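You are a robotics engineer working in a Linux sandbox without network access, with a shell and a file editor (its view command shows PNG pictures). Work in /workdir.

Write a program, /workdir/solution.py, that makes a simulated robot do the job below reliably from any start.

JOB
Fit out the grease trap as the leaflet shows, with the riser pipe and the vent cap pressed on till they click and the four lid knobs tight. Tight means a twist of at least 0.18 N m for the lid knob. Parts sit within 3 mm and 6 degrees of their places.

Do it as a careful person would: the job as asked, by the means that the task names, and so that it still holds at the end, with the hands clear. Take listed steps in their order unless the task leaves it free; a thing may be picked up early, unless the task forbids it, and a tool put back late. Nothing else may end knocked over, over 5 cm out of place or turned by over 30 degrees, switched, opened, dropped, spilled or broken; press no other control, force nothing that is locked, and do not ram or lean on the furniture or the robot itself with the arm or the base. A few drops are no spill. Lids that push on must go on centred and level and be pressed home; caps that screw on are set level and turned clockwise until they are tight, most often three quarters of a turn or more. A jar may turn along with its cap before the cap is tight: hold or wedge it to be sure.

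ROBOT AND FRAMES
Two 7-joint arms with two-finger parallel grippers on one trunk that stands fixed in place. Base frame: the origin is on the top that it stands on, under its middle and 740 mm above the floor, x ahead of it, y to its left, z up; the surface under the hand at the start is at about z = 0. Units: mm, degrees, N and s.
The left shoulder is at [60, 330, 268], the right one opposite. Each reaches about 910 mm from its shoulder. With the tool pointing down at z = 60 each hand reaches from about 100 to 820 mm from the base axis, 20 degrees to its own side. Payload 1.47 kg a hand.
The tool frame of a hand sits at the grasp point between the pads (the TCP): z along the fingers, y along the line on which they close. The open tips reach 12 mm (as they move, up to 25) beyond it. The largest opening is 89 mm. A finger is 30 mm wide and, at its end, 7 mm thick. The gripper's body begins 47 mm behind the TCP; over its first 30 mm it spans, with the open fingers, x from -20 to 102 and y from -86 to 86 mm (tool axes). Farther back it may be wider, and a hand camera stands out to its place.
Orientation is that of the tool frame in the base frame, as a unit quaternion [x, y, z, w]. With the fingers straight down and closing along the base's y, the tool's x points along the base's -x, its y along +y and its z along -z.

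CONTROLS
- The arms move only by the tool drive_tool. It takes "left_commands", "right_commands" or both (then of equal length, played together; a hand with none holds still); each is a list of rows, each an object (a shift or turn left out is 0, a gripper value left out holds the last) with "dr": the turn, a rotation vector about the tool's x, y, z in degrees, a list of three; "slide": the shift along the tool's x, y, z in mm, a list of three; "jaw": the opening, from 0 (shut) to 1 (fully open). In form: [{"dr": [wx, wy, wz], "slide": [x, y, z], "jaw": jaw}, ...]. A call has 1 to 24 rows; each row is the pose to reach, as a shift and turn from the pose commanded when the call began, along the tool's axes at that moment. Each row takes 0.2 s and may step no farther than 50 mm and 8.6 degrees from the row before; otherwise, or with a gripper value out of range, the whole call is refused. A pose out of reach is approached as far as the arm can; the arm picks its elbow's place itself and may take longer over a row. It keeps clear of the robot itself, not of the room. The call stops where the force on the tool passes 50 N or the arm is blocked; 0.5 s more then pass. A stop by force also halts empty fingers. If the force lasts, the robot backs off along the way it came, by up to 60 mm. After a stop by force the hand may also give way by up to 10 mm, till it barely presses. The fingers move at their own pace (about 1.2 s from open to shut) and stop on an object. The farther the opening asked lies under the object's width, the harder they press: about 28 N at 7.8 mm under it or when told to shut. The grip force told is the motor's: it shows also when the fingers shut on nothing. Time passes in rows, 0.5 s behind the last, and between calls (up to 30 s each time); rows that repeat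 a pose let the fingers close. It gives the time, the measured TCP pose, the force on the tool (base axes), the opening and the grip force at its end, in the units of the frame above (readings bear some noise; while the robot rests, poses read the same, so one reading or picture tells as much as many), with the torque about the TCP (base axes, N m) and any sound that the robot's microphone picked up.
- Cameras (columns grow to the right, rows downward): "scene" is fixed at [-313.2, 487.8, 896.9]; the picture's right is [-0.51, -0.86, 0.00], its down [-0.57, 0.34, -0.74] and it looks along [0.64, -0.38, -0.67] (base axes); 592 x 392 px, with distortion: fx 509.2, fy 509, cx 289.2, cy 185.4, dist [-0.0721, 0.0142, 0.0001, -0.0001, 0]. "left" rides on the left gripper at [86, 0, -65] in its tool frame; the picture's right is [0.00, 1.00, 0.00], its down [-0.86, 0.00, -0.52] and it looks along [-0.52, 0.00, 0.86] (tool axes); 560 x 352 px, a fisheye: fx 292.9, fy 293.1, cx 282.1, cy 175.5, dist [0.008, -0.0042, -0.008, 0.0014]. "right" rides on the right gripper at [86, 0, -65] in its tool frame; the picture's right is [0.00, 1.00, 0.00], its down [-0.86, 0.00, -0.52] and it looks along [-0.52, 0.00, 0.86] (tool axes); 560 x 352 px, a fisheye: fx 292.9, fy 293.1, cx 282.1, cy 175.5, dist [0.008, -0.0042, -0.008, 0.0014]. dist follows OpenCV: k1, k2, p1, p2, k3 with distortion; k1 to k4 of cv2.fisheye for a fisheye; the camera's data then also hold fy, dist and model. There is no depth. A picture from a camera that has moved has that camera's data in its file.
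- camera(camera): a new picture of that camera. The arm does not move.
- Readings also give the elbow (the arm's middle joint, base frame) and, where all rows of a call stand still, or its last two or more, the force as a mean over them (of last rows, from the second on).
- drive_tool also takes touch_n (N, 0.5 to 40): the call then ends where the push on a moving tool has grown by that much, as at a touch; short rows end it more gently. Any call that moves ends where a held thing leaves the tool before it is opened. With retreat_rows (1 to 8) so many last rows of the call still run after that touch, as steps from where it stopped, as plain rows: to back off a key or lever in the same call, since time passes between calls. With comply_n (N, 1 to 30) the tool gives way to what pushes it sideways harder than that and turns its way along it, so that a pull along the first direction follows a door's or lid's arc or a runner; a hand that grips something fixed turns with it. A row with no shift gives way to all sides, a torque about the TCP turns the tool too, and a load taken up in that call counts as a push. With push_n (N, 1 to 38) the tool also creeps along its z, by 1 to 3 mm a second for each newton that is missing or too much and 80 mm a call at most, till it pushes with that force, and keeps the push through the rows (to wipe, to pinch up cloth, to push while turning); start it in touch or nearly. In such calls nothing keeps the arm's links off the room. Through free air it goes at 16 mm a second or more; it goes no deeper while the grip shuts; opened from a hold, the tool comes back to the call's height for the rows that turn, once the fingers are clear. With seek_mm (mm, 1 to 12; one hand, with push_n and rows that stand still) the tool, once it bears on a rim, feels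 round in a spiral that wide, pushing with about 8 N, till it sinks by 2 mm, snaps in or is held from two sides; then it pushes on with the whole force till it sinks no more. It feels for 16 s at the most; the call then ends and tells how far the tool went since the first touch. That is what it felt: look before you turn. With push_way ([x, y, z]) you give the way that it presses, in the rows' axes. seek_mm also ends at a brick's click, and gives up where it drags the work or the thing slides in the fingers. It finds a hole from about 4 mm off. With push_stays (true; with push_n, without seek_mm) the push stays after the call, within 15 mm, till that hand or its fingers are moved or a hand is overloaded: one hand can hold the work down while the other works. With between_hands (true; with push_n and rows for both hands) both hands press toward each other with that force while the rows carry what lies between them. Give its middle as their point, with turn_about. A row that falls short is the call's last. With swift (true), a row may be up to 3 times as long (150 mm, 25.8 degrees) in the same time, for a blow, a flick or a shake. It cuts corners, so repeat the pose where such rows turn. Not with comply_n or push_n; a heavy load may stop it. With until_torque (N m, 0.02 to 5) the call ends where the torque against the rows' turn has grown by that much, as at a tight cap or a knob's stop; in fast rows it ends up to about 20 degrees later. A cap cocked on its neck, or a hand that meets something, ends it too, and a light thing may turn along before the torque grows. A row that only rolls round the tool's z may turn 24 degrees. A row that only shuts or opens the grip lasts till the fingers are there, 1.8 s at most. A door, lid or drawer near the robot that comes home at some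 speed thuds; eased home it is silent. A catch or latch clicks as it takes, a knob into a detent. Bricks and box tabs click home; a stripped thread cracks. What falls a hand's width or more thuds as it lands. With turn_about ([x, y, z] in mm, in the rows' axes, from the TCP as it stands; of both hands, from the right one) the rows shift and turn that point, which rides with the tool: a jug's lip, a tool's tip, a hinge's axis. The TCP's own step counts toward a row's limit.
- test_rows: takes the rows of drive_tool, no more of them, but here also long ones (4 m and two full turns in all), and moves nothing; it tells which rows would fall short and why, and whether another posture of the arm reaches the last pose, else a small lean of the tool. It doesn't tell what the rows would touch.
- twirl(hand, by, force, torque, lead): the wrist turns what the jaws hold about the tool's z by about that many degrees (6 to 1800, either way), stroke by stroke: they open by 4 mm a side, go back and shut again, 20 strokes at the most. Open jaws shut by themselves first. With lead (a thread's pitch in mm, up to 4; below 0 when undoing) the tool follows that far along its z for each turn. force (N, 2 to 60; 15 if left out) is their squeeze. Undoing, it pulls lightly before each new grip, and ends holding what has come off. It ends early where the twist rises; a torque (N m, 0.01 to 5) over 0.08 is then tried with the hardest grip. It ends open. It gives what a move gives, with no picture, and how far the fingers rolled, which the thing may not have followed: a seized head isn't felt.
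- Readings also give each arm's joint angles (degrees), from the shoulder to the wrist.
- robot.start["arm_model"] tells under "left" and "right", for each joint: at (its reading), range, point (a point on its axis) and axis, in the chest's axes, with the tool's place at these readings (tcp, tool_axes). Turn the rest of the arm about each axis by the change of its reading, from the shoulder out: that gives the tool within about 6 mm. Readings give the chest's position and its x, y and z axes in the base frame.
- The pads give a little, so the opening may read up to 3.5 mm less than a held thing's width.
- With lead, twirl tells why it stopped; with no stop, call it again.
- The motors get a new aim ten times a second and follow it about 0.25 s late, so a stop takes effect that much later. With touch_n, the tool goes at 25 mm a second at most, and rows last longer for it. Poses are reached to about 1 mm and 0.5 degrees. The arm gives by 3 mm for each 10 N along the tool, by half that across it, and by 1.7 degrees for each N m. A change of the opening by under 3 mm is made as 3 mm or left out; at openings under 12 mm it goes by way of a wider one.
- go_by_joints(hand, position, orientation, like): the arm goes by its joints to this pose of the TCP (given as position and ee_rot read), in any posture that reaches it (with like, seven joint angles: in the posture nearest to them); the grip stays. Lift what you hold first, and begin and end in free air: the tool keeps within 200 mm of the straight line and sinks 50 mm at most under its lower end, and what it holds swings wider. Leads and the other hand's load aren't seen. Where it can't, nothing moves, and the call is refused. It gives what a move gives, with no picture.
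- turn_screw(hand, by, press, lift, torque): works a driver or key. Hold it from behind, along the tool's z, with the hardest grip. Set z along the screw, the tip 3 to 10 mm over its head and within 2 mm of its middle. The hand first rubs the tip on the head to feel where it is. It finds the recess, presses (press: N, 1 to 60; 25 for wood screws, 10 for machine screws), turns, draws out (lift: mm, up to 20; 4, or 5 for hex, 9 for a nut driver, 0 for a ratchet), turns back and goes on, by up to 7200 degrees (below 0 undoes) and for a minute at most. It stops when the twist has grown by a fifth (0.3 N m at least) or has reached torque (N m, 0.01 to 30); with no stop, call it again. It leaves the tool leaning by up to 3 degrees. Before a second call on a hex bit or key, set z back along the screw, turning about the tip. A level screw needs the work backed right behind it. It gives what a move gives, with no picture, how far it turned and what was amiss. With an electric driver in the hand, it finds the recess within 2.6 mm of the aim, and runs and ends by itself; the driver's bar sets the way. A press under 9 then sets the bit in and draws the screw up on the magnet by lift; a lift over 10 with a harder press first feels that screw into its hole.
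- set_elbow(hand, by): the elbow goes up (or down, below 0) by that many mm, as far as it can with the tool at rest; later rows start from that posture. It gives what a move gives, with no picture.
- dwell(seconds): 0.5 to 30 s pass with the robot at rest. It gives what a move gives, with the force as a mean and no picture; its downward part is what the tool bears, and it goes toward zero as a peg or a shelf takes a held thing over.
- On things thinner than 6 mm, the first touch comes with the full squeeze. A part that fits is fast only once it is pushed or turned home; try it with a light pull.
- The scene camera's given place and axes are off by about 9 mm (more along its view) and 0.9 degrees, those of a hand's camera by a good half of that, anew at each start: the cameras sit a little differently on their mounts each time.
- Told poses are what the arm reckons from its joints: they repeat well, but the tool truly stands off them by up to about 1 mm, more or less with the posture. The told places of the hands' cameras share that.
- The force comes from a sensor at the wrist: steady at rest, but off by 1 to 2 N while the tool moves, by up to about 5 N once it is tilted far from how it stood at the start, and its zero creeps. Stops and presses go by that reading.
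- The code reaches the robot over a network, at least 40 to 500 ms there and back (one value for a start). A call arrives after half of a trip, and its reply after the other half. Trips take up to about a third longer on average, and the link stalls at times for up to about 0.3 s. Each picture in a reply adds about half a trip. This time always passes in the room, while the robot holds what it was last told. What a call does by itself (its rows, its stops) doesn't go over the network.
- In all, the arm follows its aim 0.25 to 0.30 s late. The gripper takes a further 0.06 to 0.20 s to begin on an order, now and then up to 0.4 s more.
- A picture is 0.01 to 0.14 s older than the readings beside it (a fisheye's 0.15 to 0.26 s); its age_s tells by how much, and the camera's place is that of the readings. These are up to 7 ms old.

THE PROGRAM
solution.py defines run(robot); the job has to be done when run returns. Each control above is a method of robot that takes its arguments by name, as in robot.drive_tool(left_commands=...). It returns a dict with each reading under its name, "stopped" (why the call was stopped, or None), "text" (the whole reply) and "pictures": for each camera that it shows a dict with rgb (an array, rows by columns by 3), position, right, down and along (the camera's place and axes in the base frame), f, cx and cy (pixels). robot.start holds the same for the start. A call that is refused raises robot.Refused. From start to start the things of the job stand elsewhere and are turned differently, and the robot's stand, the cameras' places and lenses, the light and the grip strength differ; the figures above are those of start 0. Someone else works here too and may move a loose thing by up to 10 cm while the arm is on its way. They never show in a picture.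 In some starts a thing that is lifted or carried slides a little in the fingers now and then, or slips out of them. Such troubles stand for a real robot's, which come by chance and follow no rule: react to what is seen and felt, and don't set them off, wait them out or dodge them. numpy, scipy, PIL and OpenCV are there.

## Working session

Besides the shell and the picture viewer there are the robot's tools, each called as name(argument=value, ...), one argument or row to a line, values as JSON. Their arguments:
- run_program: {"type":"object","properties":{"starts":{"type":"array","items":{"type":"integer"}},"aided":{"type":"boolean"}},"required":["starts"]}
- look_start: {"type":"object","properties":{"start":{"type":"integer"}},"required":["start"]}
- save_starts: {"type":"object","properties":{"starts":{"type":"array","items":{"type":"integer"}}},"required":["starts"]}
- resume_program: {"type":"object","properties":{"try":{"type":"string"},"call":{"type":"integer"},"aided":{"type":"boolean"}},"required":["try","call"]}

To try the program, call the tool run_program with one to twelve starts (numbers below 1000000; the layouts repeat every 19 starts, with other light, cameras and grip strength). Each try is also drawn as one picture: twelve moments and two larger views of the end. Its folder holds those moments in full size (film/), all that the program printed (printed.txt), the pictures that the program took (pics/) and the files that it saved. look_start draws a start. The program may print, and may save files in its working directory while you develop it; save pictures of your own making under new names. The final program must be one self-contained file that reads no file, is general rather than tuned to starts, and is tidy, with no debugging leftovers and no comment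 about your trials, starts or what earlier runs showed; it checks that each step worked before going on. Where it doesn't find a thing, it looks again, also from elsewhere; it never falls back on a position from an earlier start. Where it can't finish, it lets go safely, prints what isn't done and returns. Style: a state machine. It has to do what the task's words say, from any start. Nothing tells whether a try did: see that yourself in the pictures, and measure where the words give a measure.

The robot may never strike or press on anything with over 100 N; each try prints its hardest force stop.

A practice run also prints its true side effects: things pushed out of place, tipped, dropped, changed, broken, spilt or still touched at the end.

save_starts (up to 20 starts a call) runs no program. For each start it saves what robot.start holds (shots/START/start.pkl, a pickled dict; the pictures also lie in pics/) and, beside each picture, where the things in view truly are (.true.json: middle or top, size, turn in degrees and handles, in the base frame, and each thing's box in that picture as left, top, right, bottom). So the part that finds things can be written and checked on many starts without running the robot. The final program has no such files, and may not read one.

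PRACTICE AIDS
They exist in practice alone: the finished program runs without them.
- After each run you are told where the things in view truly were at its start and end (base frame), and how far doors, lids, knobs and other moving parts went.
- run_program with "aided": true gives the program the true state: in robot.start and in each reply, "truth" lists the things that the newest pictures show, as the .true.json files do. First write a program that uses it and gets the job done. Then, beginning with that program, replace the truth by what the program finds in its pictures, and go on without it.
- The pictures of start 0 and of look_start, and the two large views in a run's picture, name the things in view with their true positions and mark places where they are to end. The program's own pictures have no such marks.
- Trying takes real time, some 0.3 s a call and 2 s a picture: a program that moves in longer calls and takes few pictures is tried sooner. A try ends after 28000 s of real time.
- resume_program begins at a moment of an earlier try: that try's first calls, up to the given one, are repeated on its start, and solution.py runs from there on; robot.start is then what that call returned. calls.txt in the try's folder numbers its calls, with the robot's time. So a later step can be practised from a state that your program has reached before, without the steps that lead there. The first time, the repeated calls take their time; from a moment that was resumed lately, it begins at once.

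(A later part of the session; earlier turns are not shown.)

```bash
cd /workdir; cat head.txt src/a_geom.py src/b_shapes.py src/c_arm.py src/d_view.py
```

```text
"""Fits out the grease trap in the leaflet's order: riser pipe, baffles, basket, lid, knobs, vent cap.

The hand cameras survey the table, and edge models of the parts are fitted to their pictures. A state
machine (Job) then takes each part through locating, planning, picking, inserting, fastening and checking,
and goes back to a fresh look whenever a step does not work out.
"""

import itertools
from dataclasses import dataclass, field, replace
from enum import Enum, auto
from functools import cached_property, lru_cache

import cv2
import numpy as np
from scipy import ndimage
from scipy.optimize import least_squares
from scipy.spatial.transform import Rotation

HANDS = ("left", "right")
UP = np.array([0.0, 0.0, 1.0])


# ---------------------------------------------------------------------------
# Poses (4 x 4 matrices; mm and degrees)
# ---------------------------------------------------------------------------

def pose(position=(0, 0, 0), rotation=None):
    T = np.eye(4)
    T[:3, 3] = position
    if rotation is not None:
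        T[:3, :3] = rotation
    return T


def shift(x=0.0, y=0.0, z=0.0):
    return pose((x, y, z))


def turn(x=0.0, y=0.0, z=0.0):
    return pose(rotation=Rotation.from_rotvec((x, y, z), degrees=True).as_matrix())


def twist(six):
    return shift(*six[:3]) @ turn(*six[3:6])


def inv(T):
    return pose(-T[:3, :3].T @ T[:3, 3], T[:3, :3].T)


def apply(T, points):
    return np.asarray(points, float) @ T[:3, :3].T + T[:3, 3]


def rotvec(T):
    return Rotation.from_matrix(T[:3, :3]).as_rotvec(degrees=True)


def unit(v):
    v = np.asarray(v, float)
    return v / np.maximum(np.linalg.norm(v, axis=-1, keepdims=True), 1e-9)


def angle_between(a, b):
    return float(np.degrees(np.arccos(np.clip(unit(a) @ unit(b), -1, 1))))


def ramp(value, low, high):
    return np.clip((value - low) / (high - low), 0, 1)


def heading(v):
    return float(np.degrees(np.arctan2(v[1], v[0])))


def wrap(angle, period=360.0):
    return (angle + period / 2) % period - period / 2


def flat(x, y, z=0.0, yaw=0.0):
    return shift(x, y, z) @ turn(z=yaw)


def tool_pose(position, yaw, pitch=0.0):
    """Fingers down, the camera looking toward yaw; pitch swings the fingers that way too."""
    return pose(position) @ turn(z=yaw) @ turn(y=180 - pitch)


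def on_side(length, radius, angle=90):
    """A thing of that length, tipped over with its middle radius above the origin."""
    return shift(z=radius) @ turn(y=angle) @ shift(z=-length / 2)


def turned(T, count, span=360):
    return [turn(z=span * k / count) @ T for k in range(count)]


def raised(T, height):
    return shift(z=height) @ T


def tilt(T):
    return angle_between(T[:3, 2], UP)


def bearing(T):
    return wrap(heading(T[:3, 1]) - 90)


# ---------------------------------------------------------------------------
# Solids, for hiding and for keeping clear
# ---------------------------------------------------------------------------

@dataclass
class Solid:
    """A box, or a cylinder about its z."""
    frame: np.ndarray
    half: np.ndarray
    round: bool = False

    def moved(self, T):
        return Solid(T @ self.frame, self.half, self.round)

    def distance(self, points):
        p = np.abs((points - self.frame[:3, 3]) @ self.frame[:3, :3])
        if self.round:
            d = np.stack([np.hypot(p[..., 0], p[..., 1]) - self.half[0], p[..., 2] - self.half[2]], axis=-1)
        else:
            d = p - self.half
        return np.linalg.norm(np.maximum(d, 0), axis=-1) + np.minimum(d.max(axis=-1), 0)

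    def hides(self, points, eye, grow=0.0):
        """Which of the points this solid, made larger by grow, hides from eye."""
        origin = (eye - self.frame[:3, 3]) @ self.frame[:3, :3]
        way = (points - eye) @ self.frame[:3, :3] + 1e-9
        half = np.maximum(self.half + grow, 0.2)
        a, b = (-half - origin) / way, (half - origin) / way
        enter, leave = np.minimum(a, b).max(axis=-1), np.maximum(a, b).min(axis=-1)
        if self.round:
            square = way[..., 0] ** 2 + way[..., 1] ** 2
            middle = -(way[..., :2] @ origin[:2]) / square
            reach = np.sqrt(np.maximum(middle ** 2 - (origin[:2] @ origin[:2] - half[0] ** 2) / square, 0))
            enter, leave = np.maximum(enter, middle - reach), np.minimum(leave, middle + reach)
        return np.maximum(enter, 0) < np.minimum(leave, 1)

    def skin(self, step):
        """Points on the surface, about step apart."""
        ticks = [np.linspace(-h, h, int(np.ceil(2 * h / step)) + 1) for h in self.half]
        p = np.stack(np.meshgrid(*ticks, indexing="ij"), axis=-1).reshape(-1, 3)
        p = p[np.any(np.abs(p) > self.half - 1e-6, axis=1)]
        if self.round:
            p[:, :2] = unit(p[:, :2]) * np.abs(p[:, :2]).max(axis=1, keepdims=True)
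        return apply(self.frame, p)


def box(x, y, z):
    """A box from its ranges; a single number n stands for -n to n."""
    low, high = np.array([(-r, r) if np.isscalar(r) else sorted(r) for r in (x, y, z)], float).T
    return Solid(pose((low + high) / 2), (high - low) / 2)


def cylinder(radius, z, x=0.0, y=0.0):
    return Solid(shift(x, y, (z[0] + z[1]) / 2), np.array([radius, radius, (z[1] - z[0]) / 2]), True)


def rod(a, b, radius):
    a, b = np.array(a, float), np.array(b, float)
    axis = Rotation.align_vectors([b - a], [UP])[0].as_matrix()
    return Solid(pose((a + b) / 2, axis), np.array([radius, radius, np.linalg.norm(b - a) / 2]), True)


def moved(solids, T):
    return [solid.moved(T) for solid in solids]


def skin(solids, step):
    return np.concatenate([solid.skin(step) for solid in solids])


def clearance(points, solids, limit=40.0):
    """The least distance from the points to the solids and the table, up to limit."""
    points = points.reshape(-1, 3)
    low, high = points.min(axis=0), points.max(axis=0)
    least = limit
    for solid in solids:
        centre, extent = solid.frame[:3, 3], np.abs(solid.frame[:3, :3]) @ solid.half + least
        if np.all((centre + extent > low) & (centre - extent < high)):
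            near = points[np.all(np.abs(points - centre) < extent, axis=1)]
            if len(near):
                least = min(least, solid.distance(near).min())
    return least


# ---------------------------------------------------------------------------
# Edges, as rows of a point and the edge's direction there
# ---------------------------------------------------------------------------

def line(a, b, step=4.0):
    a, b = np.array(a, float), np.array(b, float)
    count = max(2, int(np.linalg.norm(b - a) / step))
    share = (np.arange(count)[:, None] + 0.5) / count
    return np.hstack([a + share * (b - a), np.tile(unit(b - a), (count, 1))])


def rectangle(x, y, z, step=4.0):
    corners = [(-x, -y, z), (x, -y, z), (x, y, z), (-x, y, z)]
    return np.vstack([line(corners[i - 1], corners[i], step) for i in range(4)])


def ring(radius, z, x=0.0, y=0.0, count=32):
    a = np.linspace(0, 2 * np.pi, count, endpoint=False)
    return np.column_stack([x + radius * np.cos(a), y + radius * np.sin(a), z + 0 * a, -np.sin(a), np.cos(a), 0 * a])


def wireframe(solid, step=3.0):
    edges = []
    for axis in range(3):
        for signs in itertools.product((-1, 1), repeat=2):
            ends = [np.insert(signs, axis, end) * solid.half for end in (-1, 1)]
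            edges.append(line(*apply(solid.frame, ends), step))
    return np.vstack(edges)


def flanks(solid, eye, step=2.0):
    """The two straight outlines of a cylinder as seen from eye."""
    local = apply(inv(solid.frame), eye)
    radius, length = solid.half[0], solid.half[2]
    spread = np.arccos(min(1.0, radius / max(np.hypot(*local[:2]), 1e-6)))
    edges = []
    for a in np.arctan2(local[1], local[0]) + np.array([-spread, spread]):
        ends = [(radius * np.cos(a), radius * np.sin(a), z) for z in (-length, length)]
        edges.append(line(*apply(solid.frame, ends), step))
    return np.vstack(edges)


# ---------------------------------------------------------------------------
# The gripper, in its tool frame
# ---------------------------------------------------------------------------

FULL_OPENING = 88.9
NOMINAL_MOUNT = shift(86, 0, -65) @ turn(y=-31.2) @ turn(z=90)


def tip_depth(opening):
    """How far the finger tips reach beyond the TCP; they swing on 55 mm links."""
    return float(np.sqrt(55 ** 2 - (opening / 2 - 8.5) ** 2) - 29.8)


def fingers(opening):
    inner, tip = opening / 2, tip_depth(opening)
    knuckle = np.interp(opening, (0, 40, 89), (54, 71, 87))
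    solids = []
    for s in (-1, 1):
        solids += [box(16, (s * inner, s * (inner + 7.5)), (tip - 14, tip)),
                   box(16, (s * inner, s * (inner + 14)), (tip - 42, tip - 14)),
                   box(14, (s * inner, s * (inner + 25)), (tip - 75, tip - 42)),
                   box(11, (s * inner, s * (inner + 37)), (tip - 75, tip - 51)),
                   box(9, (s * inner, s * knuckle), (tip - 100, tip - 59))]
    return solids


PALM = [box(24, 54, (-160, -46)), box(31, 42, (-100, -52)), box(38, 42, (-160, -100)), box((-62, -31), 19, (-122, -82)),
        rod((37, 0, -125), (86, 0, -92), 7), cylinder(53, (-250, -160)), box(15, 16, (-28, 2)).moved(NOMINAL_MOUNT)]


# ---------------------------------------------------------------------------
# Arm kinematics
# ---------------------------------------------------------------------------

# Out to the side, with the shoulder's housing turned away from the work.
REST = np.array([-150.0, 15, 60, 75, 10, 95, 0])


class Arm:
    """Forward and inverse kinematics of one arm, for many postures at once."""

    JOINT_MARGIN = np.array([5, 5, 5, 7, 3, 5, 8])

    def __init__(self, start, hand):
        model = start["arm_model"][hand]
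        chest = pose(start["chest position"], np.array(start["chest axes"]).T)
        self.side = 1 if hand == "left" else -1
        self.reference = np.array(model["at"])
        self.low, self.high = np.array(model["range"]).T
        self.points = apply(chest, model["point"])
        self.axes = unit(np.array(model["axis"]) @ chest[:3, :3].T)
        self.tool = chest @ pose(model["tcp"], Rotation.from_matrix(np.array(model["tool_axes"]).T).as_matrix())
        self.shoulder = self.points[0]
        self.cross = np.array([np.cross(np.eye(3), axis) for axis in self.axes])
        self.rest_pose = self.forward(REST)[0][0]

    def forward(self, q):
        """Tool poses, joint points and joint axes for the postures in the rows of q."""
        q = np.atleast_2d(q)
        angle = np.radians(q - self.reference)[..., None, None]
        steps = np.eye(3) + np.sin(angle) * self.cross + (1 - np.cos(angle)) * (self.cross @ self.cross)
        R, t = np.tile(np.eye(3), (len(q), 1, 1)), np.zeros((len(q), 3))
        points, axes = np.empty((len(q), 7, 3)), np.empty((len(q), 7, 3))
        for j in range(7):
            points[:, j], axes[:, j] = R @ self.points[j] + t, R @ self.axes[j]
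            R = R @ steps[:, j]
            t = points[:, j] - R @ self.points[j]
        T = np.tile(np.eye(4), (len(q), 1, 1))
        T[:, :3, :3], T[:, :3, 3] = R, t
        return T @ self.tool, points, axes

    def solve(self, goal, seeds, rounds=40):
        """The postures for goal that the seeds lead to; the upper arm's roll stays as seeded."""
        q = np.array(np.atleast_2d(seeds), float)
        for _ in range(rounds):
            T, points, axes = self.forward(q)
            spin = Rotation.from_matrix(goal[:3, :3] @ T[:, :3, :3].transpose(0, 2, 1)).as_rotvec()
            error = np.hstack([goal[:3, 3] - T[:, :3, 3], 300 * spin])
            if np.abs(error).max() < 0.2:
                break
            J = np.concatenate([np.cross(axes, T[:, None, :3, 3] - points), 300 * axes], axis=2)
            J[:, 2] = 0
            step = np.degrees(J @ np.linalg.solve(J.transpose(0, 2, 1) @ J + 100 * np.eye(6), error[..., None]))[..., 0]
            q += step / np.maximum(1, np.abs(step).max(axis=1, keepdims=True) / 30)
        return q, np.abs(error).max(axis=1) < 1

    def allowed(self, q):
        """Within the joints' ranges, and with the wrist not flipped over."""
        inside = (q > self.low + self.JOINT_MARGIN) & (q < self.high - self.JOINT_MARGIN)
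        return np.all(inside, axis=-1) & (np.abs(q[..., 4]) < 118) & (q[..., 5] > -45)

    def postures(self, goal):
        """Elbow-up postures that reach goal, the most relaxed first."""
        wrist = goal[:3, 3] - 246 * goal[:3, 2] - self.shoulder
        base = -self.side * heading(wrist)
        seeds = [[base - roll, -10, roll, 120, twist5, twist6, 0]
                 for roll in (0, -30, 30, -60, 60) for twist5, twist6 in ((0, 65), (80, 40), (-80, 40), (0, -20))]
        q, reached = self.solve(goal, seeds)
        q = wrap(q[reached])
        q = q[self.allowed(q)]
        found = []
        for candidate in sorted(q, key=self.strain):
            if all(np.abs(candidate - other).max() > 5 for other in found):
                found.append(candidate)
        return found

    def legs(self, start, goal):
        """Splits a move by the joints until the tool stays near a straight line on each part."""
        path = self.forward(np.linspace(start, goal, 9))[0][:, :3, 3]
        bulge = np.linalg.norm(path - np.linspace(path[0], path[-1], 9), axis=1).max()
        if bulge < 130 and path[:, 2].min() > min(path[0, 2], path[-1, 2]) - 30:
            return [goal]
        middle = (start + goal) / 2
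        return self.legs(start, middle) + self.legs(middle, goal)

    def waypoints(self, start, goal):
        """Postures with the hand held higher, between and beside two others."""
        found = [start + share * (goal - start) + (swing, -rise, 0, bend, 0, rise - bend, 0) for share, swing, rise, bend
                 in itertools.product((0.25, 0.5, 0.75), (0, -20, 20), (4, 10, 18), (0, -20, 20))]
        for share, swing, (shoulder, elbow) in itertools.product(
                (0, 0.25, 0.5, 0.75, 1), (0, -25, 25), ((-25, 115), (-10, 95), (-35, 130), (5, 70), (-20, 90))):
            q = start + share * (goal - start)
            found.append([q[0] + swing + q[2], shoulder, 0, elbow, 0, 180 - shoulder - elbow, q[6]])
            if abs(q[4]) > 30:
                found.append([q[0] + swing, shoulder, q[2], elbow, *q[4:]])
        found = np.array(found)
        return found[self.allowed(found)]

    @staticmethod
    def strain(q):
        """How far a posture is from an easy one: turned back, stretched, folded, or with the wrist near a stop."""
        return (max(0, q[0] - 85) / 4 + abs(q[2]) / 35 + max(0, 55 - q[3]) / 10 + max(0, q[3] - 158) / 4 + abs(q[4]) / 90
                + max(0, 20 - abs(q[5])) / 8 + max(0, abs(q[6]) - 140) / 20)


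# ---------------------------------------------------------------------------
# Hand cameras and their pictures
# ---------------------------------------------------------------------------

WOOD = np.array([1.125, 1.0, 0.845])         # the table's colour under white light


class Camera:
    """A fisheye on a gripper; its mount and colour balance are refined by calibrate()."""

    def __init__(self, picture):
        self.focal = np.array([picture["f"], picture["fy"]])
        self.centre = np.array([picture["cx"], picture["cy"]])
        self.series = np.r_[np.asarray(picture["dist"])[::-1], 1.0]
        self.size = np.array(picture["rgb"].shape[1::-1])
        self.mount = NOMINAL_MOUNT
        self.gains = np.ones(3)

    def pixels(self, points):
        radius = np.hypot(points[..., 0], points[..., 1]) + 1e-9
        angle = np.arctan2(radius, points[..., 2])
        bent = angle * np.polyval(self.series, np.minimum(angle, 1.3) ** 2)
        return self.centre + self.focal * points[..., :2] * (bent / radius)[..., None]

    def rays(self, pixels):
        xy = (pixels - self.centre) / self.focal
        angle = bent = np.linalg.norm(xy, axis=-1, keepdims=True) + 1e-9
        for _ in range(4):
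            angle = bent / np.polyval(self.series, angle ** 2)
        return np.concatenate([xy * np.sin(angle) / bent, np.cos(angle)], axis=-1)

    def covers(self, pixels, border=3):
        inside = np.all((pixels > border) & (pixels < self.size - 1 - border), axis=-1)
        return inside & (np.linalg.norm((pixels - self.centre) / self.focal, axis=-1) < 1.02)


def sample(image, pixels):
    shape = pixels.shape[:-1]
    grid = pixels.reshape(-1, shape[-1], 2).astype(np.float32)
    values = cv2.remap(image, grid, None, cv2.INTER_LINEAR, borderMode=cv2.BORDER_REPLICATE)
    return values.reshape(shape + image.shape[2:])


class View:
    """One picture, with the tool pose and opening it was taken at."""

    def __init__(self, camera, rgb, tool, opening, load=()):
        self.camera, self.rgb, self.tool, self.opening = camera, rgb, tool, opening
        self.gripper = moved(fingers(opening) + PALM[:1] + list(load), tool)

    @property
    def eye(self):
        return self.tool @ self.camera.mount

    def project(self, points):
        return self.camera.pixels(apply(inv(self.eye), points))

    def on_plane(self, pixels, z):
        eye = self.eye
        way = self.camera.rays(np.asarray(pixels, float)) @ eye[:3, :3].T
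        return eye[:3, 3] + way * (z - eye[2, 3]) / way[..., 2:]

    def sees(self, points, solids=(), grow=1.5):
        """Which points are in the picture and hidden neither by the gripper nor by the solids."""
        seen = self.camera.covers(self.project(points))
        for solid in [*self.gripper, *solids]:
            seen[seen] = ~solid.hides(points[seen], self.eye[:3, 3], grow)
        return seen

    def clear_pixels(self, solids=(), z=0.0):
        """A mask of the pixels in which neither the gripper nor the solids hide the plane at height z."""
        grid = np.stack(np.meshgrid(*(np.arange(1, n, 3) for n in self.camera.size)), axis=-1).astype(float)
        eye = self.eye
        way = self.camera.rays(grid) @ eye[:3, :3].T
        far = eye[:3, 3] + way * (z - eye[2, 3]) / np.minimum(way[..., 2:], -0.1)
        clear = self.camera.covers(grid)
        for solid in [*self.gripper, *solids]:
            clear[clear] = ~solid.hides(far[clear], eye[:3, 3], 2.5)
        return cv2.resize(clear.astype(np.float32), tuple(self.camera.size))

    @cached_property
    def tones(self):
        """The picture in logarithms of balanced colour."""
        smooth = cv2.GaussianBlur(self.rgb.astype(np.float32), (0, 0), 0.7)
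        return np.log(smooth * self.camera.gains.astype(np.float32) + 12)

    def share(self, colour):
        """How far each pixel has the named colour, from 0 to 1."""
        level = self.tones[..., 1]
        red, yellow = self.tones[..., 0] - level, level - self.tones[..., 2]
        plain = ramp(red, -0.15, -0.08) * ramp(yellow, -0.25, -0.15)
        return {
            "red": lambda: ramp(red, 0.35, 0.6) * ramp(yellow, 0.35, 0.2),
            "orange": lambda: ramp(red, 0.4, 0.55) * ramp(yellow, 0.25, 0.4),
            "yellow": lambda: ramp(yellow, 0.45, 0.65) * ramp(red, 0.55, 0.4),
            "green": lambda: ramp(red, -0.08, -0.15) * ramp(yellow, -0.08, 0),
            "blue": lambda: ramp(yellow, -0.15, -0.3),
            "wood": lambda: ramp(red + yellow, 0.1, 0.17) * ramp(red, 0.4, 0.3) * ramp(yellow, 0.6, 0.45),
            "paper": lambda: ramp(red + yellow, 0.22, 0.14) * plain,
            "grey": lambda: ramp(red + yellow, 0.16, 0.08) * plain,
            "dark": lambda: ramp(cv2.blur(level, (41, 41)) - level, 0.15, 0.5),
            "black": lambda: plain * ramp(yellow, 0.6, 0.4) * np.maximum(
                ramp(np.percentile(level[::4, ::4], 70) - level, 0.25, 0.8), 0.8 * ramp(red + yellow, 0.16, 0.08)),
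        }[colour]().astype(np.float32)


def plane_grid(z, step, x=(-80, 720), y=(-960, 960)):
    X, Y = np.meshgrid(np.arange(*x, step), np.arange(*y, step), indexing="ij")
    return np.stack([X, Y, np.full(X.shape, z)], axis=-1).astype(float)


def search_edges(view, tones, edges, reach):
    """Looks across each predicted edge for the nearest strong one.

    Gives the pixels found, the normals, and a strength from 0 to 1."""
    pixels = view.project(edges[:, :3])
    along = unit(view.project(edges[:, :3] + 0.5 * edges[:, 3:]) - pixels)
    normal = along[:, ::-1] * (-1, 1)
    offsets = np.arange(-reach - 1.5, reach + 1.51, 0.5)
    across = pixels[:, None] + offsets[:, None] * normal[:, None]
    profile = sum(sample(tones, across + side * along[:, None]) for side in (-1.2, 0, 1.2)) / 3
    change = profile[:, 4:] - profile[:, :-4]
    grey = change.mean(axis=-1)
    slope = np.sqrt(grey ** 2 + 1.5 * ((change - grey[..., None]) ** 2).sum(axis=-1))
    peak = (slope[:, 1:-1] >= slope[:, :-2]) & (slope[:, 1:-1] > slope[:, 2:])
    strength = slope[:, 1:-1] ** 2 / (slope[:, 1:-1] ** 2 + 0.12 ** 2)
    best = np.argmax(peak * strength * np.exp(-(offsets[3:-3] / reach) ** 2), axis=1)
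    rows = np.arange(len(edges))
    a, b, c = (slope[rows, best + k] for k in range(3))
    offset = offsets[3:-3][best] + 0.25 * np.clip((a - c) / np.minimum(a - 2 * b + c, -1e-6), -1, 1)
    return pixels + offset[:, None] * normal, normal, (peak * strength)[rows, best]


# ---------------------------------------------------------------------------
# Calibration of a hand camera against the table's grain and its own fingers
# ---------------------------------------------------------------------------

def balance_colours(camera, views):
    """Wood is the most common warm colour around the robot; it serves as the colour reference."""
    grid = plane_grid(0, 12, (0, 640), (-450, 450)).reshape(-1, 3)
    colours = np.vstack([sample(v.rgb, v.project(grid[v.sees(grid)])[None])[0] for v in views]).astype(float)
    colours = colours[(colours.max(axis=1) < 250) & (colours.min(axis=1) > 50)]
    warmth = colours[:, 0] / colours[:, 2]
    low, high = np.percentile(warmth, (60, 88))
    wood = colours[(warmth >= low) & (warmth <= high)]
    camera.gains = WOOD / np.median(wood / wood[:, 1:2], axis=0)


def is_wood(tones):
    red, blue = tones[..., 0] - tones[..., 1], tones[..., 1] - tones[..., 2]
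    return (red > -0.03) & (red < 0.27) & (blue > -0.02) & (blue < 0.47)


def match_grain(views, reach, step=1.5, half=10):
    """Spots on the table that two views both show, as rows (view, view, pixel, pixel)."""
    grid = plane_grid(0, step)
    maps = []
    for view in views:
        pixels = view.project(grid)
        tones = sample(view.tones, pixels)
        steep = unit(view.eye[:3, 3] - grid)[..., 2] > 0.55
        usable = (sample(view.clear_pixels(), pixels) > 0.99) & steep & is_wood(cv2.blur(tones, (5, 5)))
        usable = cv2.erode(usable.astype(np.uint8), np.ones((2 * half + 1,) * 2))
        edge = half + reach + 1
        usable[:edge] = usable[-edge:] = usable[:, :edge] = usable[:, -edge:] = 0
        grain = tones[..., 1] + tones[..., 2]
        maps.append((cv2.GaussianBlur(grain, (0, 0), 0.8) - cv2.GaussianBlur(grain, (0, 0), 4), usable))
    matches = []
    for i, j in itertools.combinations(range(len(views)), 2):
        spots = cv2.goodFeaturesToTrack(maps[i][0], 50, 0.02, 14, mask=maps[i][1] & maps[j][1], blockSize=7)
        for col, row in [] if spots is None else spots[:, 0].astype(int):
            patch, field_ = (maps[k][0][row - n:row + n + 1, col - n:col + n + 1] for k, n in ((i, half), (j, half + reach)))
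            score = cv2.matchTemplate(field_, patch, cv2.TM_CCOEFF_NORMED)
            r, c = np.unravel_index(score.argmax(), score.shape)
            if score[r, c] < 0.75 or min(r, c) == 0 or max(r, c) == 2 * reach:
                continue
            n = score[r - 1:r + 2, c - 1:c + 2].astype(float)
            mixed = (n[2, 2] + n[0, 0] - n[0, 2] - n[2, 0]) / 4
            curve = np.array([[n[2, 1] + n[0, 1] - 2 * n[1, 1], mixed], [mixed, n[1, 2] + n[1, 0] - 2 * n[1, 1]]])
            if np.linalg.eigvalsh(curve)[1] < -0.02:
                move = np.array([r, c]) - reach - np.linalg.solve(curve, [n[2, 1] - n[0, 1], n[1, 2] - n[1, 0]]) / 2
                spot = grid[row, col]
                matches.append([i, j, *views[i].project(spot), *views[j].project(spot + [*move * step, 0])])
    return np.array(matches).reshape(-1, 6)


def finger_outline(opening):
    """The straight outlines of the open fingers as the camera sees them."""
    edges = []
    for s in (-1, 1):
        pad = s * opening / 2 + 0.6
        edges += [line((16, pad + 3 * s, 9.05), (16, pad + 6 * s, 9.05), 0.4),
                  line((10, pad, 10.3), (-10, pad, 10.3), 1.5),
                  line((-14.25, pad, 6), (-14.25, pad, -10), 1.5),
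                  line((16, pad + 6.4 * s, 8), (16, pad + 6.4 * s, 0), 1.0)]
    return np.vstack(edges)


def calibrate(camera, views):
    """Refines the camera's mount; gives the median mismatch on the table in mm."""
    balance_colours(camera, views)
    tools = np.array([view.tool for view in views])
    blend = View(camera, np.percentile([view.rgb for view in views], 75, axis=0), np.eye(4), views[0].opening)
    edges = finger_outline(np.mean([view.opening for view in views]))
    six = np.zeros(6)
    for reach, finger_reach in ((13, 0), (4, 7), (0, 3)):
        if reach:
            matches = match_grain(views, reach)
            pairs = [(matches[:, k].astype(int), camera.rays(matches[:, 2 + 2 * k:4 + 2 * k])) for k in (0, 1)]
        found, normal, strength = search_edges(blend, blend.tones, edges, max(finger_reach, 1))

        def misfit(six):
            mount = NOMINAL_MOUNT @ twist(six)
            spots = []
            for index, rays in pairs:
                eyes = (tools @ mount)[index]
                way = (eyes[:, :3, :3] @ rays[..., None])[..., 0]
                spots.append(eyes[:, :2, 3] - way[:, :2] * eyes[:, 2:3, 3] / way[:, 2:])
            off = np.sum((camera.pixels(apply(inv(mount), edges[:, :3])) - found) * normal, axis=1)
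            return np.r_[(spots[0] - spots[1]).ravel(), off * strength * bool(finger_reach), six / [60, 60, 60, 6, 6, 6]]

        weights = np.r_[np.full(2 * len(matches), min(1, 100 / max(len(matches), 1))), np.ones(len(edges) + 6)]
        fit = least_squares(misfit, six, f_scale=0.7,
                            loss=lambda z: weights * np.array([np.log1p(z), 1 / (1 + z), -1 / (1 + z) ** 2]))
        six = fit.x
        camera.mount = NOMINAL_MOUNT @ twist(six)
    return np.median(np.abs(fit.fun[:2 * len(matches)])) if len(matches) > 40 else np.inf
```

```bash
cd /workdir; cat src/e_fit.py src/f_parts.py
```

```text
# ---------------------------------------------------------------------------
# Fitting a model's edges to pictures
# ---------------------------------------------------------------------------

@dataclass
class Model:
    """A thing in its own frame: origin in the middle of its foot, z up."""
    name: str
    solids: list
    edges: np.ndarray
    barrels: list = field(default_factory=list)     # cylinders whose flanks count as edges
    marks: list = field(default_factory=list)       # pairs of points and a colour that tell its ends apart
    painted: int = None                             # how many of the solids bear its colour, if not all

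    @cached_property
    def skin(self):
        return skin(self.solids, 12)

    @cached_property
    def middle(self):
        return (self.skin.min(axis=0) + self.skin.max(axis=0)) / 2

    @cached_property
    def radius(self):
        return np.linalg.norm(self.skin - self.middle, axis=1).max()

    @cached_property
    def paint(self):
        """Points just under its coloured surface."""
        points = skin(self.solids[:self.painted], 6 if self.painted else 12)
        return points + 0.15 * ((points.min(axis=0) + points.max(axis=0)) / 2 - points)

    def edges_toward(self, eye):
        """The edges that the model itself doesn't hide from eye, all in its own frame."""
        edges = np.vstack([self.edges] + [flanks(barrel, eye) for barrel in self.barrels])
        for solid in self.solids:
            edges = edges[~solid.hides(edges[:, :3], eye, -0.45)]
        return edges

    def outline(self, T, view, others=()):
        """The edges that view shows of the model at T, in the model's frame."""
        edges = self.edges_toward(apply(inv(T), view.eye[:3, 3]))
        return edges[view.sees(apply(T, edges[:, :3]), others)]


def placed(T, edges):
    return np.hstack([apply(T, edges[:, :3]), edges[:, 3:] @ T[:3, :3].T])


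# How far a fit may move a pose: shifts in mm, then turns in degrees.
SLIDE = np.array([20, 20, 0, 0, 0, 0])
SLIGHTLY = np.array([1, 1, 0, 0, 0, 1])
PLANAR = np.array([20, 20, 0, 0, 0, 20])
FREE = np.array([20, 20, 10, 5, 5, 20])
TUMBLING = np.array([20, 20, 20, 15, 15, 20])


def fit_pose(model, T, views, freedom, reaches=(6, 4, 2.5, 2), others=(), axes=np.eye(3)):
    """Moves the model from T onto the edges in the views.

    Gives the pose and its support, the share of its visible edges that the pictures bear out."""
    free = np.asarray(freedom) > 0
    stiffness = np.diag(1 / np.asarray(freedom, float)[free] ** 2)
    tones = [view.tones for view in views]
    total, support = np.zeros(6), 0.0
    for reach in reaches:
        centre = apply(T, model.middle)
        rows, misses, strengths = [], [], []
        for view, tone in zip(views, tones):
            edges = placed(T, model.outline(T, view, others))
            if len(edges) < 8:
                continue
            found, normal, strength = search_edges(view, tone, edges, reach)
            pixels = view.project(edges[:, :3])
            slope = np.stack([np.sum((view.project(edges[:, :3] + step) - pixels) * normal, axis=1)
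                              for step in np.eye(3)], axis=1)
            rows.append(np.hstack([slope @ axes, np.radians(np.cross(edges[:, :3] - centre, slope)) @ axes]))
            misses.append(np.sum((found - pixels) * normal, axis=1))
            strengths.append(strength)
        if not rows:
            return T, 0.0
        J, miss, strength = np.vstack(rows)[:, free], np.concatenate(misses), np.concatenate(strengths)
        step = np.zeros(free.sum())
        for scale in np.geomspace(reach, reach / 3, 5):
            weight = strength / (1 + ((miss - J @ step) / scale) ** 2) ** 2
            step = np.linalg.solve((J.T * weight) @ J + stiffness, (J.T * weight) @ miss - stiffness @ total[free])
        support = float(np.mean(strength * np.exp(-((miss - J @ step) / 1.2) ** 2)))
        six = np.zeros(6)
        six[free] = step
        total += six
        frame = pose(centre, axes)
        T = frame @ twist(six) @ inv(frame) @ T
    return T, support


# ---------------------------------------------------------------------------
# The parts of the grease trap
# ---------------------------------------------------------------------------

FLOOR, RIM = 11.3, 118.0                    # heights in the tank, whose x runs from inlet to outlet
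STUDS = [(100, 85), (-100, -85), (100, -85), (-100, 85)]
STUD_TOP = 134.0
STUB_X, STUB_TOP = 90.0, 68.5
SLOT_X = {"inlet baffle": -45.0, "outlet baffle": 50.0}
BASKET_X = -86.0
LID_THICKNESS = 3.0
VENT_X, VENT_TOP = 90.0, 17.5
HANDLE = box(44, 5.5, (29.5, 39))           # on the lid
RAILS = [box((x - 7, x + 7), (s * 66, s * 72), (FLOOR, 110)) for x in SLOT_X.values() for s in (-1, 1)]


def frame_of(outer, inner, z):
    """Four boxes that make a rectangular frame."""
    return ([box(outer[0], (s * inner[1], s * outer[1]), z) for s in (-1, 1)]
            + [box((s * inner[0], s * outer[0]), outer[1], z) for s in (-1, 1)])


def tank_model():
    studs = [cylinder(2.7, (RIM, STUD_TOP), x, y) for x, y in STUDS]
    solids = (frame_of((135, 96), (122, 72), (RIM - 3, RIM)) + frame_of((125, 75), (122, 72), (0, RIM)) + studs
              + [box(124, 74, (0, FLOOR - 1.2)), cylinder(14, (50, STUB_TOP), STUB_X), cylinder(18, (FLOOR, 54), STUB_X),
                 rod((-155, 0, 85), (-124, 0, 85), 20), rod((124, 0, 36), (155, 0, 36), 20)])
    edges = [rectangle(135, 95.8, RIM), rectangle(121.9, 71.9, RIM), ring(11.7, STUB_TOP, STUB_X)]
    bands = [(apply(shift(x, 0, z) @ turn(y=90), ring(21, 0)[:, :3]), colour)
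             for x, z, colour in ((-146, 85, "red"), (146, 36, "blue"))]
    return Model("tank", solids, np.vstack(edges), studs, bands)


def lid_model():
    solids = [box(135, 96, (0, LID_THICKNESS)), HANDLE, cylinder(11, (0, VENT_TOP - 1), VENT_X)]
    solids += [cylinder(4, (0, 30), x) for x in (-38, 38)]
    edges = [rectangle(134.7, 95.8, LID_THICKNESS), wireframe(HANDLE), ring(8.1, VENT_TOP, VENT_X, count=24)]
    edges += [ring(3.5, LID_THICKNESS, x, y, 12) for x, y in STUDS]
    return Model("lid", solids, np.vstack(edges), marks=[(ring(3.5, VENT_TOP, VENT_X, count=12)[:, :3], "dark")])


def closed_tank_model():
    tank, lid = tank_model(), lid_model()
    on_rim = shift(z=RIM)
    edges = placed(on_rim, lid.edges[:-12 * len(STUDS)])
    tips = [ring(2.7, STUD_TOP, x, y, 10) for x, y in STUDS]
    return Model("closed tank", tank.solids + moved(lid.solids, on_rim), np.vstack([edges, *tips]), tank.barrels, tank.marks)


def baffle_model(name, height):
    grip, plate = box(5.7, 27.2, (height - 16, height)), box(1.5, 70.7, (0, height - 16))
    corners = [line((-0.8, y, z), (0.8, y, z), 0.2) for y in (-70.7, 70.7) for z in (0, height - 16)]
    ends = [line((-4, y, z), (4, y, z), 1) for y in (-27.2, 27.2) for z in (height - 16, height)]
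    return Model(name, [grip, plate], np.vstack([wireframe(grip, 2.5), wireframe(plate, 5), *corners, *ends]), painted=1)


def basket_model():
    bar = box(5.8, 62.7, (89, 101))
    solids = frame_of((33, 63), (30, 60), (0, 70)) + [box(33, 63, (0, 3)), bar]
    solids += [box(5.8, (s * 60, s * 63), (70, 95)) for s in (-1, 1)]
    edges = [wireframe(box(33, 63, (0, 70)), 4), rectangle(29.8, 59.8, 70), rectangle(5.7, 62.5, 101, 3)]
    return Model("basket", solids, np.vstack(edges))


def riser_model():
    barrels = [cylinder(18.7, (16, 52)), cylinder(19.7, (0, 16))]
    edges = [ring(18.7, 52), ring(15, 52), ring(19.7, 0), ring(15.5, 0)]
    return Model("riser", barrels, np.vstack(edges), barrels)


def knob_model():
    barrels = [cylinder(14.3, (8.5, 20)), cylinder(7.2, (0, 8.5))]
    edges = [ring(14.3, 20), ring(14.3, 8.5), ring(7.2, 0, count=16), ring(5.3, 20, count=24)]
    return Model("knob", barrels, np.vstack(edges), barrels)


def cap_model():
    barrel = cylinder(14.9, (0, 16))
    return Model("cap", [barrel, cylinder(7, (16, 18.5))], np.vstack([ring(14.9, 16), ring(14.9, 0), ring(11.5, 0)]), [barrel])


def leaflet_model():
    """The leaflet's stand; its origin is the middle of the front foot, and it leans back along x."""
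    lean = turn(y=28)
    solids = [box((0, 3), 210, (0, 300)).moved(lean), box((20, 193), 210, (0, 35)), box((70, 193), 210, (0, 130)),
              box((110, 170), 210, (0, 205))]
    edges = [line((0, -210, 0.5), (0, 210, 0.5), 6)] + [line((0, y, 0), (0, y, 300), 6) for y in (-210, 210)]
    return Model("leaflet", solids, placed(lean, np.vstack(edges)))


MODELS = {model.name: model for model in (
    tank_model(), closed_tank_model(), lid_model(), baffle_model("inlet baffle", 102),
    baffle_model("outlet baffle", 98), basket_model(), riser_model(), knob_model(), cap_model(), leaflet_model())}


ROUND = 24
SLIGHT = (0, -15, 15, -30, 30)
HALFWAY = (-45, -60, 45, 60)
STEEP = (-75, -90, 75, 90)
ACROSS = (-75, -90, -105, -120, 75, 90, 105, 120)


@dataclass(eq=False)
class Grip:
    """A way to hold a part: the tool's pose in the part's frame."""
    tool: np.ndarray
    width: float
    lean: float
    cost: float
    room: float = FULL_OPENING      # how far the fingers can open there without meeting the part

    def openings(self, margin):
        """The opening on the way to the part, and the one that holds it."""
        return min(self.width + margin, self.room), self.width


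def grips(height, bite, width, leans, yaws=(0,), corner=0.0, aside=(0,), cost=0.0):
    """Grips about the point at that height on the part's axis, with the finger tips bite mm beyond it.

    A leaning hand holds up to corner mm nearer to its fingers' lower edge, to keep that off the ground."""
    found = []
    for lean, yaw, x in itertools.product(leans, yaws, aside):
        offset = shift(x=x - corner * np.sin(np.radians(lean)), z=bite - tip_depth(width))
        found.append(Grip(tool_pose((0, 0, height), yaw, lean) @ offset, width, lean, cost + abs(lean) / 10 + abs(x) / 4))
    return found


def bar_grips(height, width, yaws):
    """Grips on a handle: a deep one holds best, a shallow one needs less room."""
    return grips(height, 20, width, SLIGHT[:1], yaws) + grips(height, 8, width, SLIGHT, yaws, cost=1.5)


def end_grips(height, reach):
    """Grips on a handle's faces from beyond one of its ends, for a part that stands on its narrow side."""
    return [replace(grip, tool=shift(y=-reach * np.sign(grip.lean)) @ grip.tool)
            for grip in grips(height, 8, 12, HALFWAY + STEEP, (90,), cost=8)]


def baffle_grips(height):
    """Grips on the handle's faces and, for a baffle that has fallen over, on its ends or its edges."""
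    found = (bar_grips(height, 12, (90,)) + end_grips(height, 17) + grips(height, 5, 54, SLIGHT, cost=14)
             + side_grips(height, 16, -1.2, (0, -24, 24)))
    for leans, bite, corner, cost in (((-45, -52), 2.2, -16.5, 4), ((-60,), 3, -15, 4), ((45,), 2.2, -17.5, 8), ((60,), 3, -15, 8),
                                      ((-90, 90), 3.5, 9.5, 0), ((-120, 120), 3, 15, 0), ((-135, 135), 2.2, 17.5, 0),
                                      ((-110, 110), 3, 16.5, 3), ((-105, 105), 3, 13, 4), ((-82,), 3, -12, 6)):
        found += grips(height, bite, 54, leans, corner=corner, cost=cost)
    return found


def side_grips(height, width, bite, aside=(0,), room=FULL_OPENING, roll=0.0):
    """Grips that close along the axis of a part that lies, about the point at that height on it."""
    return [Grip(shift(z=height) @ turn(z=roll) @ turn(y=90) @ turn(z=yaw) @ shift(x=x, z=bite - tip_depth(width)),
                 width, 90, 10 + abs(x) / 5, room) for yaw, x in itertools.product((90, -90), aside)]


@dataclass
class Part:
    """How a part is held and where it goes."""
    seats: list                     # its poses in the tank's frame
    entry: float                    # how high above its seat it first meets the trap
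    slack: float                    # how high above its seat it may come to rest before it is fastened
    symmetry: int                   # how many turns about its z count as the same
    grips: list
    rests: list                     # groups of attitudes in which it can be set down, the most useful first
    leans: tuple = (-90, 90)        # the range of the grips that may take it to its seat
    releases: tuple = (0,)          # how high above its seat it may be let go, to slide home in its guides


STANDING = [np.eye(4)]
UPRIGHT = turned(np.eye(4), 4, 180)

PARTS = {
    "riser": Part([shift(STUB_X, 0, 54)], STUB_TOP - 54, 12.5, ROUND,
                  grips(40, 20, 37, SLIGHT[:1]) + grips(40, 10, 37, SLIGHT, cost=1.5)
                  + grips(35, 7, 37, HALFWAY) + grips(35, 10, 37, STEEP)
                  + grips(42, 5, 37, ACROSS, cost=2) + grips(14, 5, 39, ACROSS, cost=2) + grips(10, 8, 39, (180,))
                  + grips(54, 5, 37, ACROSS + (-60, 60), cost=5) + grips(-2, 5, 39, ACROSS + (-135, 135), cost=5)
                  + side_grips(26, 52, 8, (0, -10, 10)), [STANDING, turned(on_side(52, 19.7), 4)], (-15, 15)),
    "inlet baffle": Part([shift(SLOT_X["inlet baffle"], 0, FLOOR)], RIM - FLOOR, 2.5, 2, baffle_grips(94),
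                         [turned(on_side(102, 4, 87.2), 8)], (-60, 30), (0, 15, 30)),
    "outlet baffle": Part([shift(SLOT_X["outlet baffle"], 0, FLOOR)], RIM - FLOOR, 2.5, 2, baffle_grips(90),
                          [turned(on_side(98, 4, 87.1), 8)], (-60, 30), (0, 15, 30)),
    "basket": Part([shift(BASKET_X, 0, FLOOR)], RIM - FLOOR, 2.5, 2,
                   bar_grips(97, 12, (90,)) + end_grips(93, 52) + side_grips(96.5, 12, 6, (0, -30, 30), room=19)
                   + side_grips(35, 70, -21, (0, -30, 30)), [UPRIGHT, turned(on_side(101, 33), 8)], (-30, 30)),
    "lid": Part([shift(z=RIM)], STUD_TOP - RIM, 2.5, 1, bar_grips(34, 11, (0, 180)), [UPRIGHT]),
    "knob": Part([shift(x, y, RIM + LID_THICKNESS) for x, y in STUDS], STUD_TOP - RIM - LID_THICKNESS, 7.0, ROUND,
                 grips(14, 9, 27, SLIGHT[:1]) + grips(14, 5, 27, SLIGHT[1:] + HALFWAY + STEEP, corner=5)
                 + grips(14, 4, 27, SLIGHT[:3], aside=(-7, 7))
                 + grips(14, 3, 27, (30, 38, -52, -60, 60) + ACROSS, cost=2) + grips(14, 3, 27, (180,))
                 + grips(14, 2.2, 27, (128,), corner=-16) + side_grips(10, 20, 5, (0, -8, 8))
                 + side_grips(10, 20, 2, (-1, 1), roll=4.5),
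                 [STANDING, turned(on_side(20, 14.3), 4), turned(on_side(20, 22), 4)]),
    "cap": Part([shift(VENT_X, 0, RIM + 6)], VENT_TOP - 6, 5.0, ROUND,
                grips(10, 6, 30, SLIGHT[:1]) + grips(10, 4, 30, SLIGHT[1:] + HALFWAY + STEEP, corner=5)
                + grips(9, 3, 30, ACROSS + (180,), cost=2)
                + grips(6.5, 4, 30, (128,), corner=-8) + side_grips(9.25, 18.5, 5, (0, -8, 8)),
                [STANDING, turned(on_side(18.5, 14.9), 4), turned(on_side(18.5, 19), 4)]),
}
```

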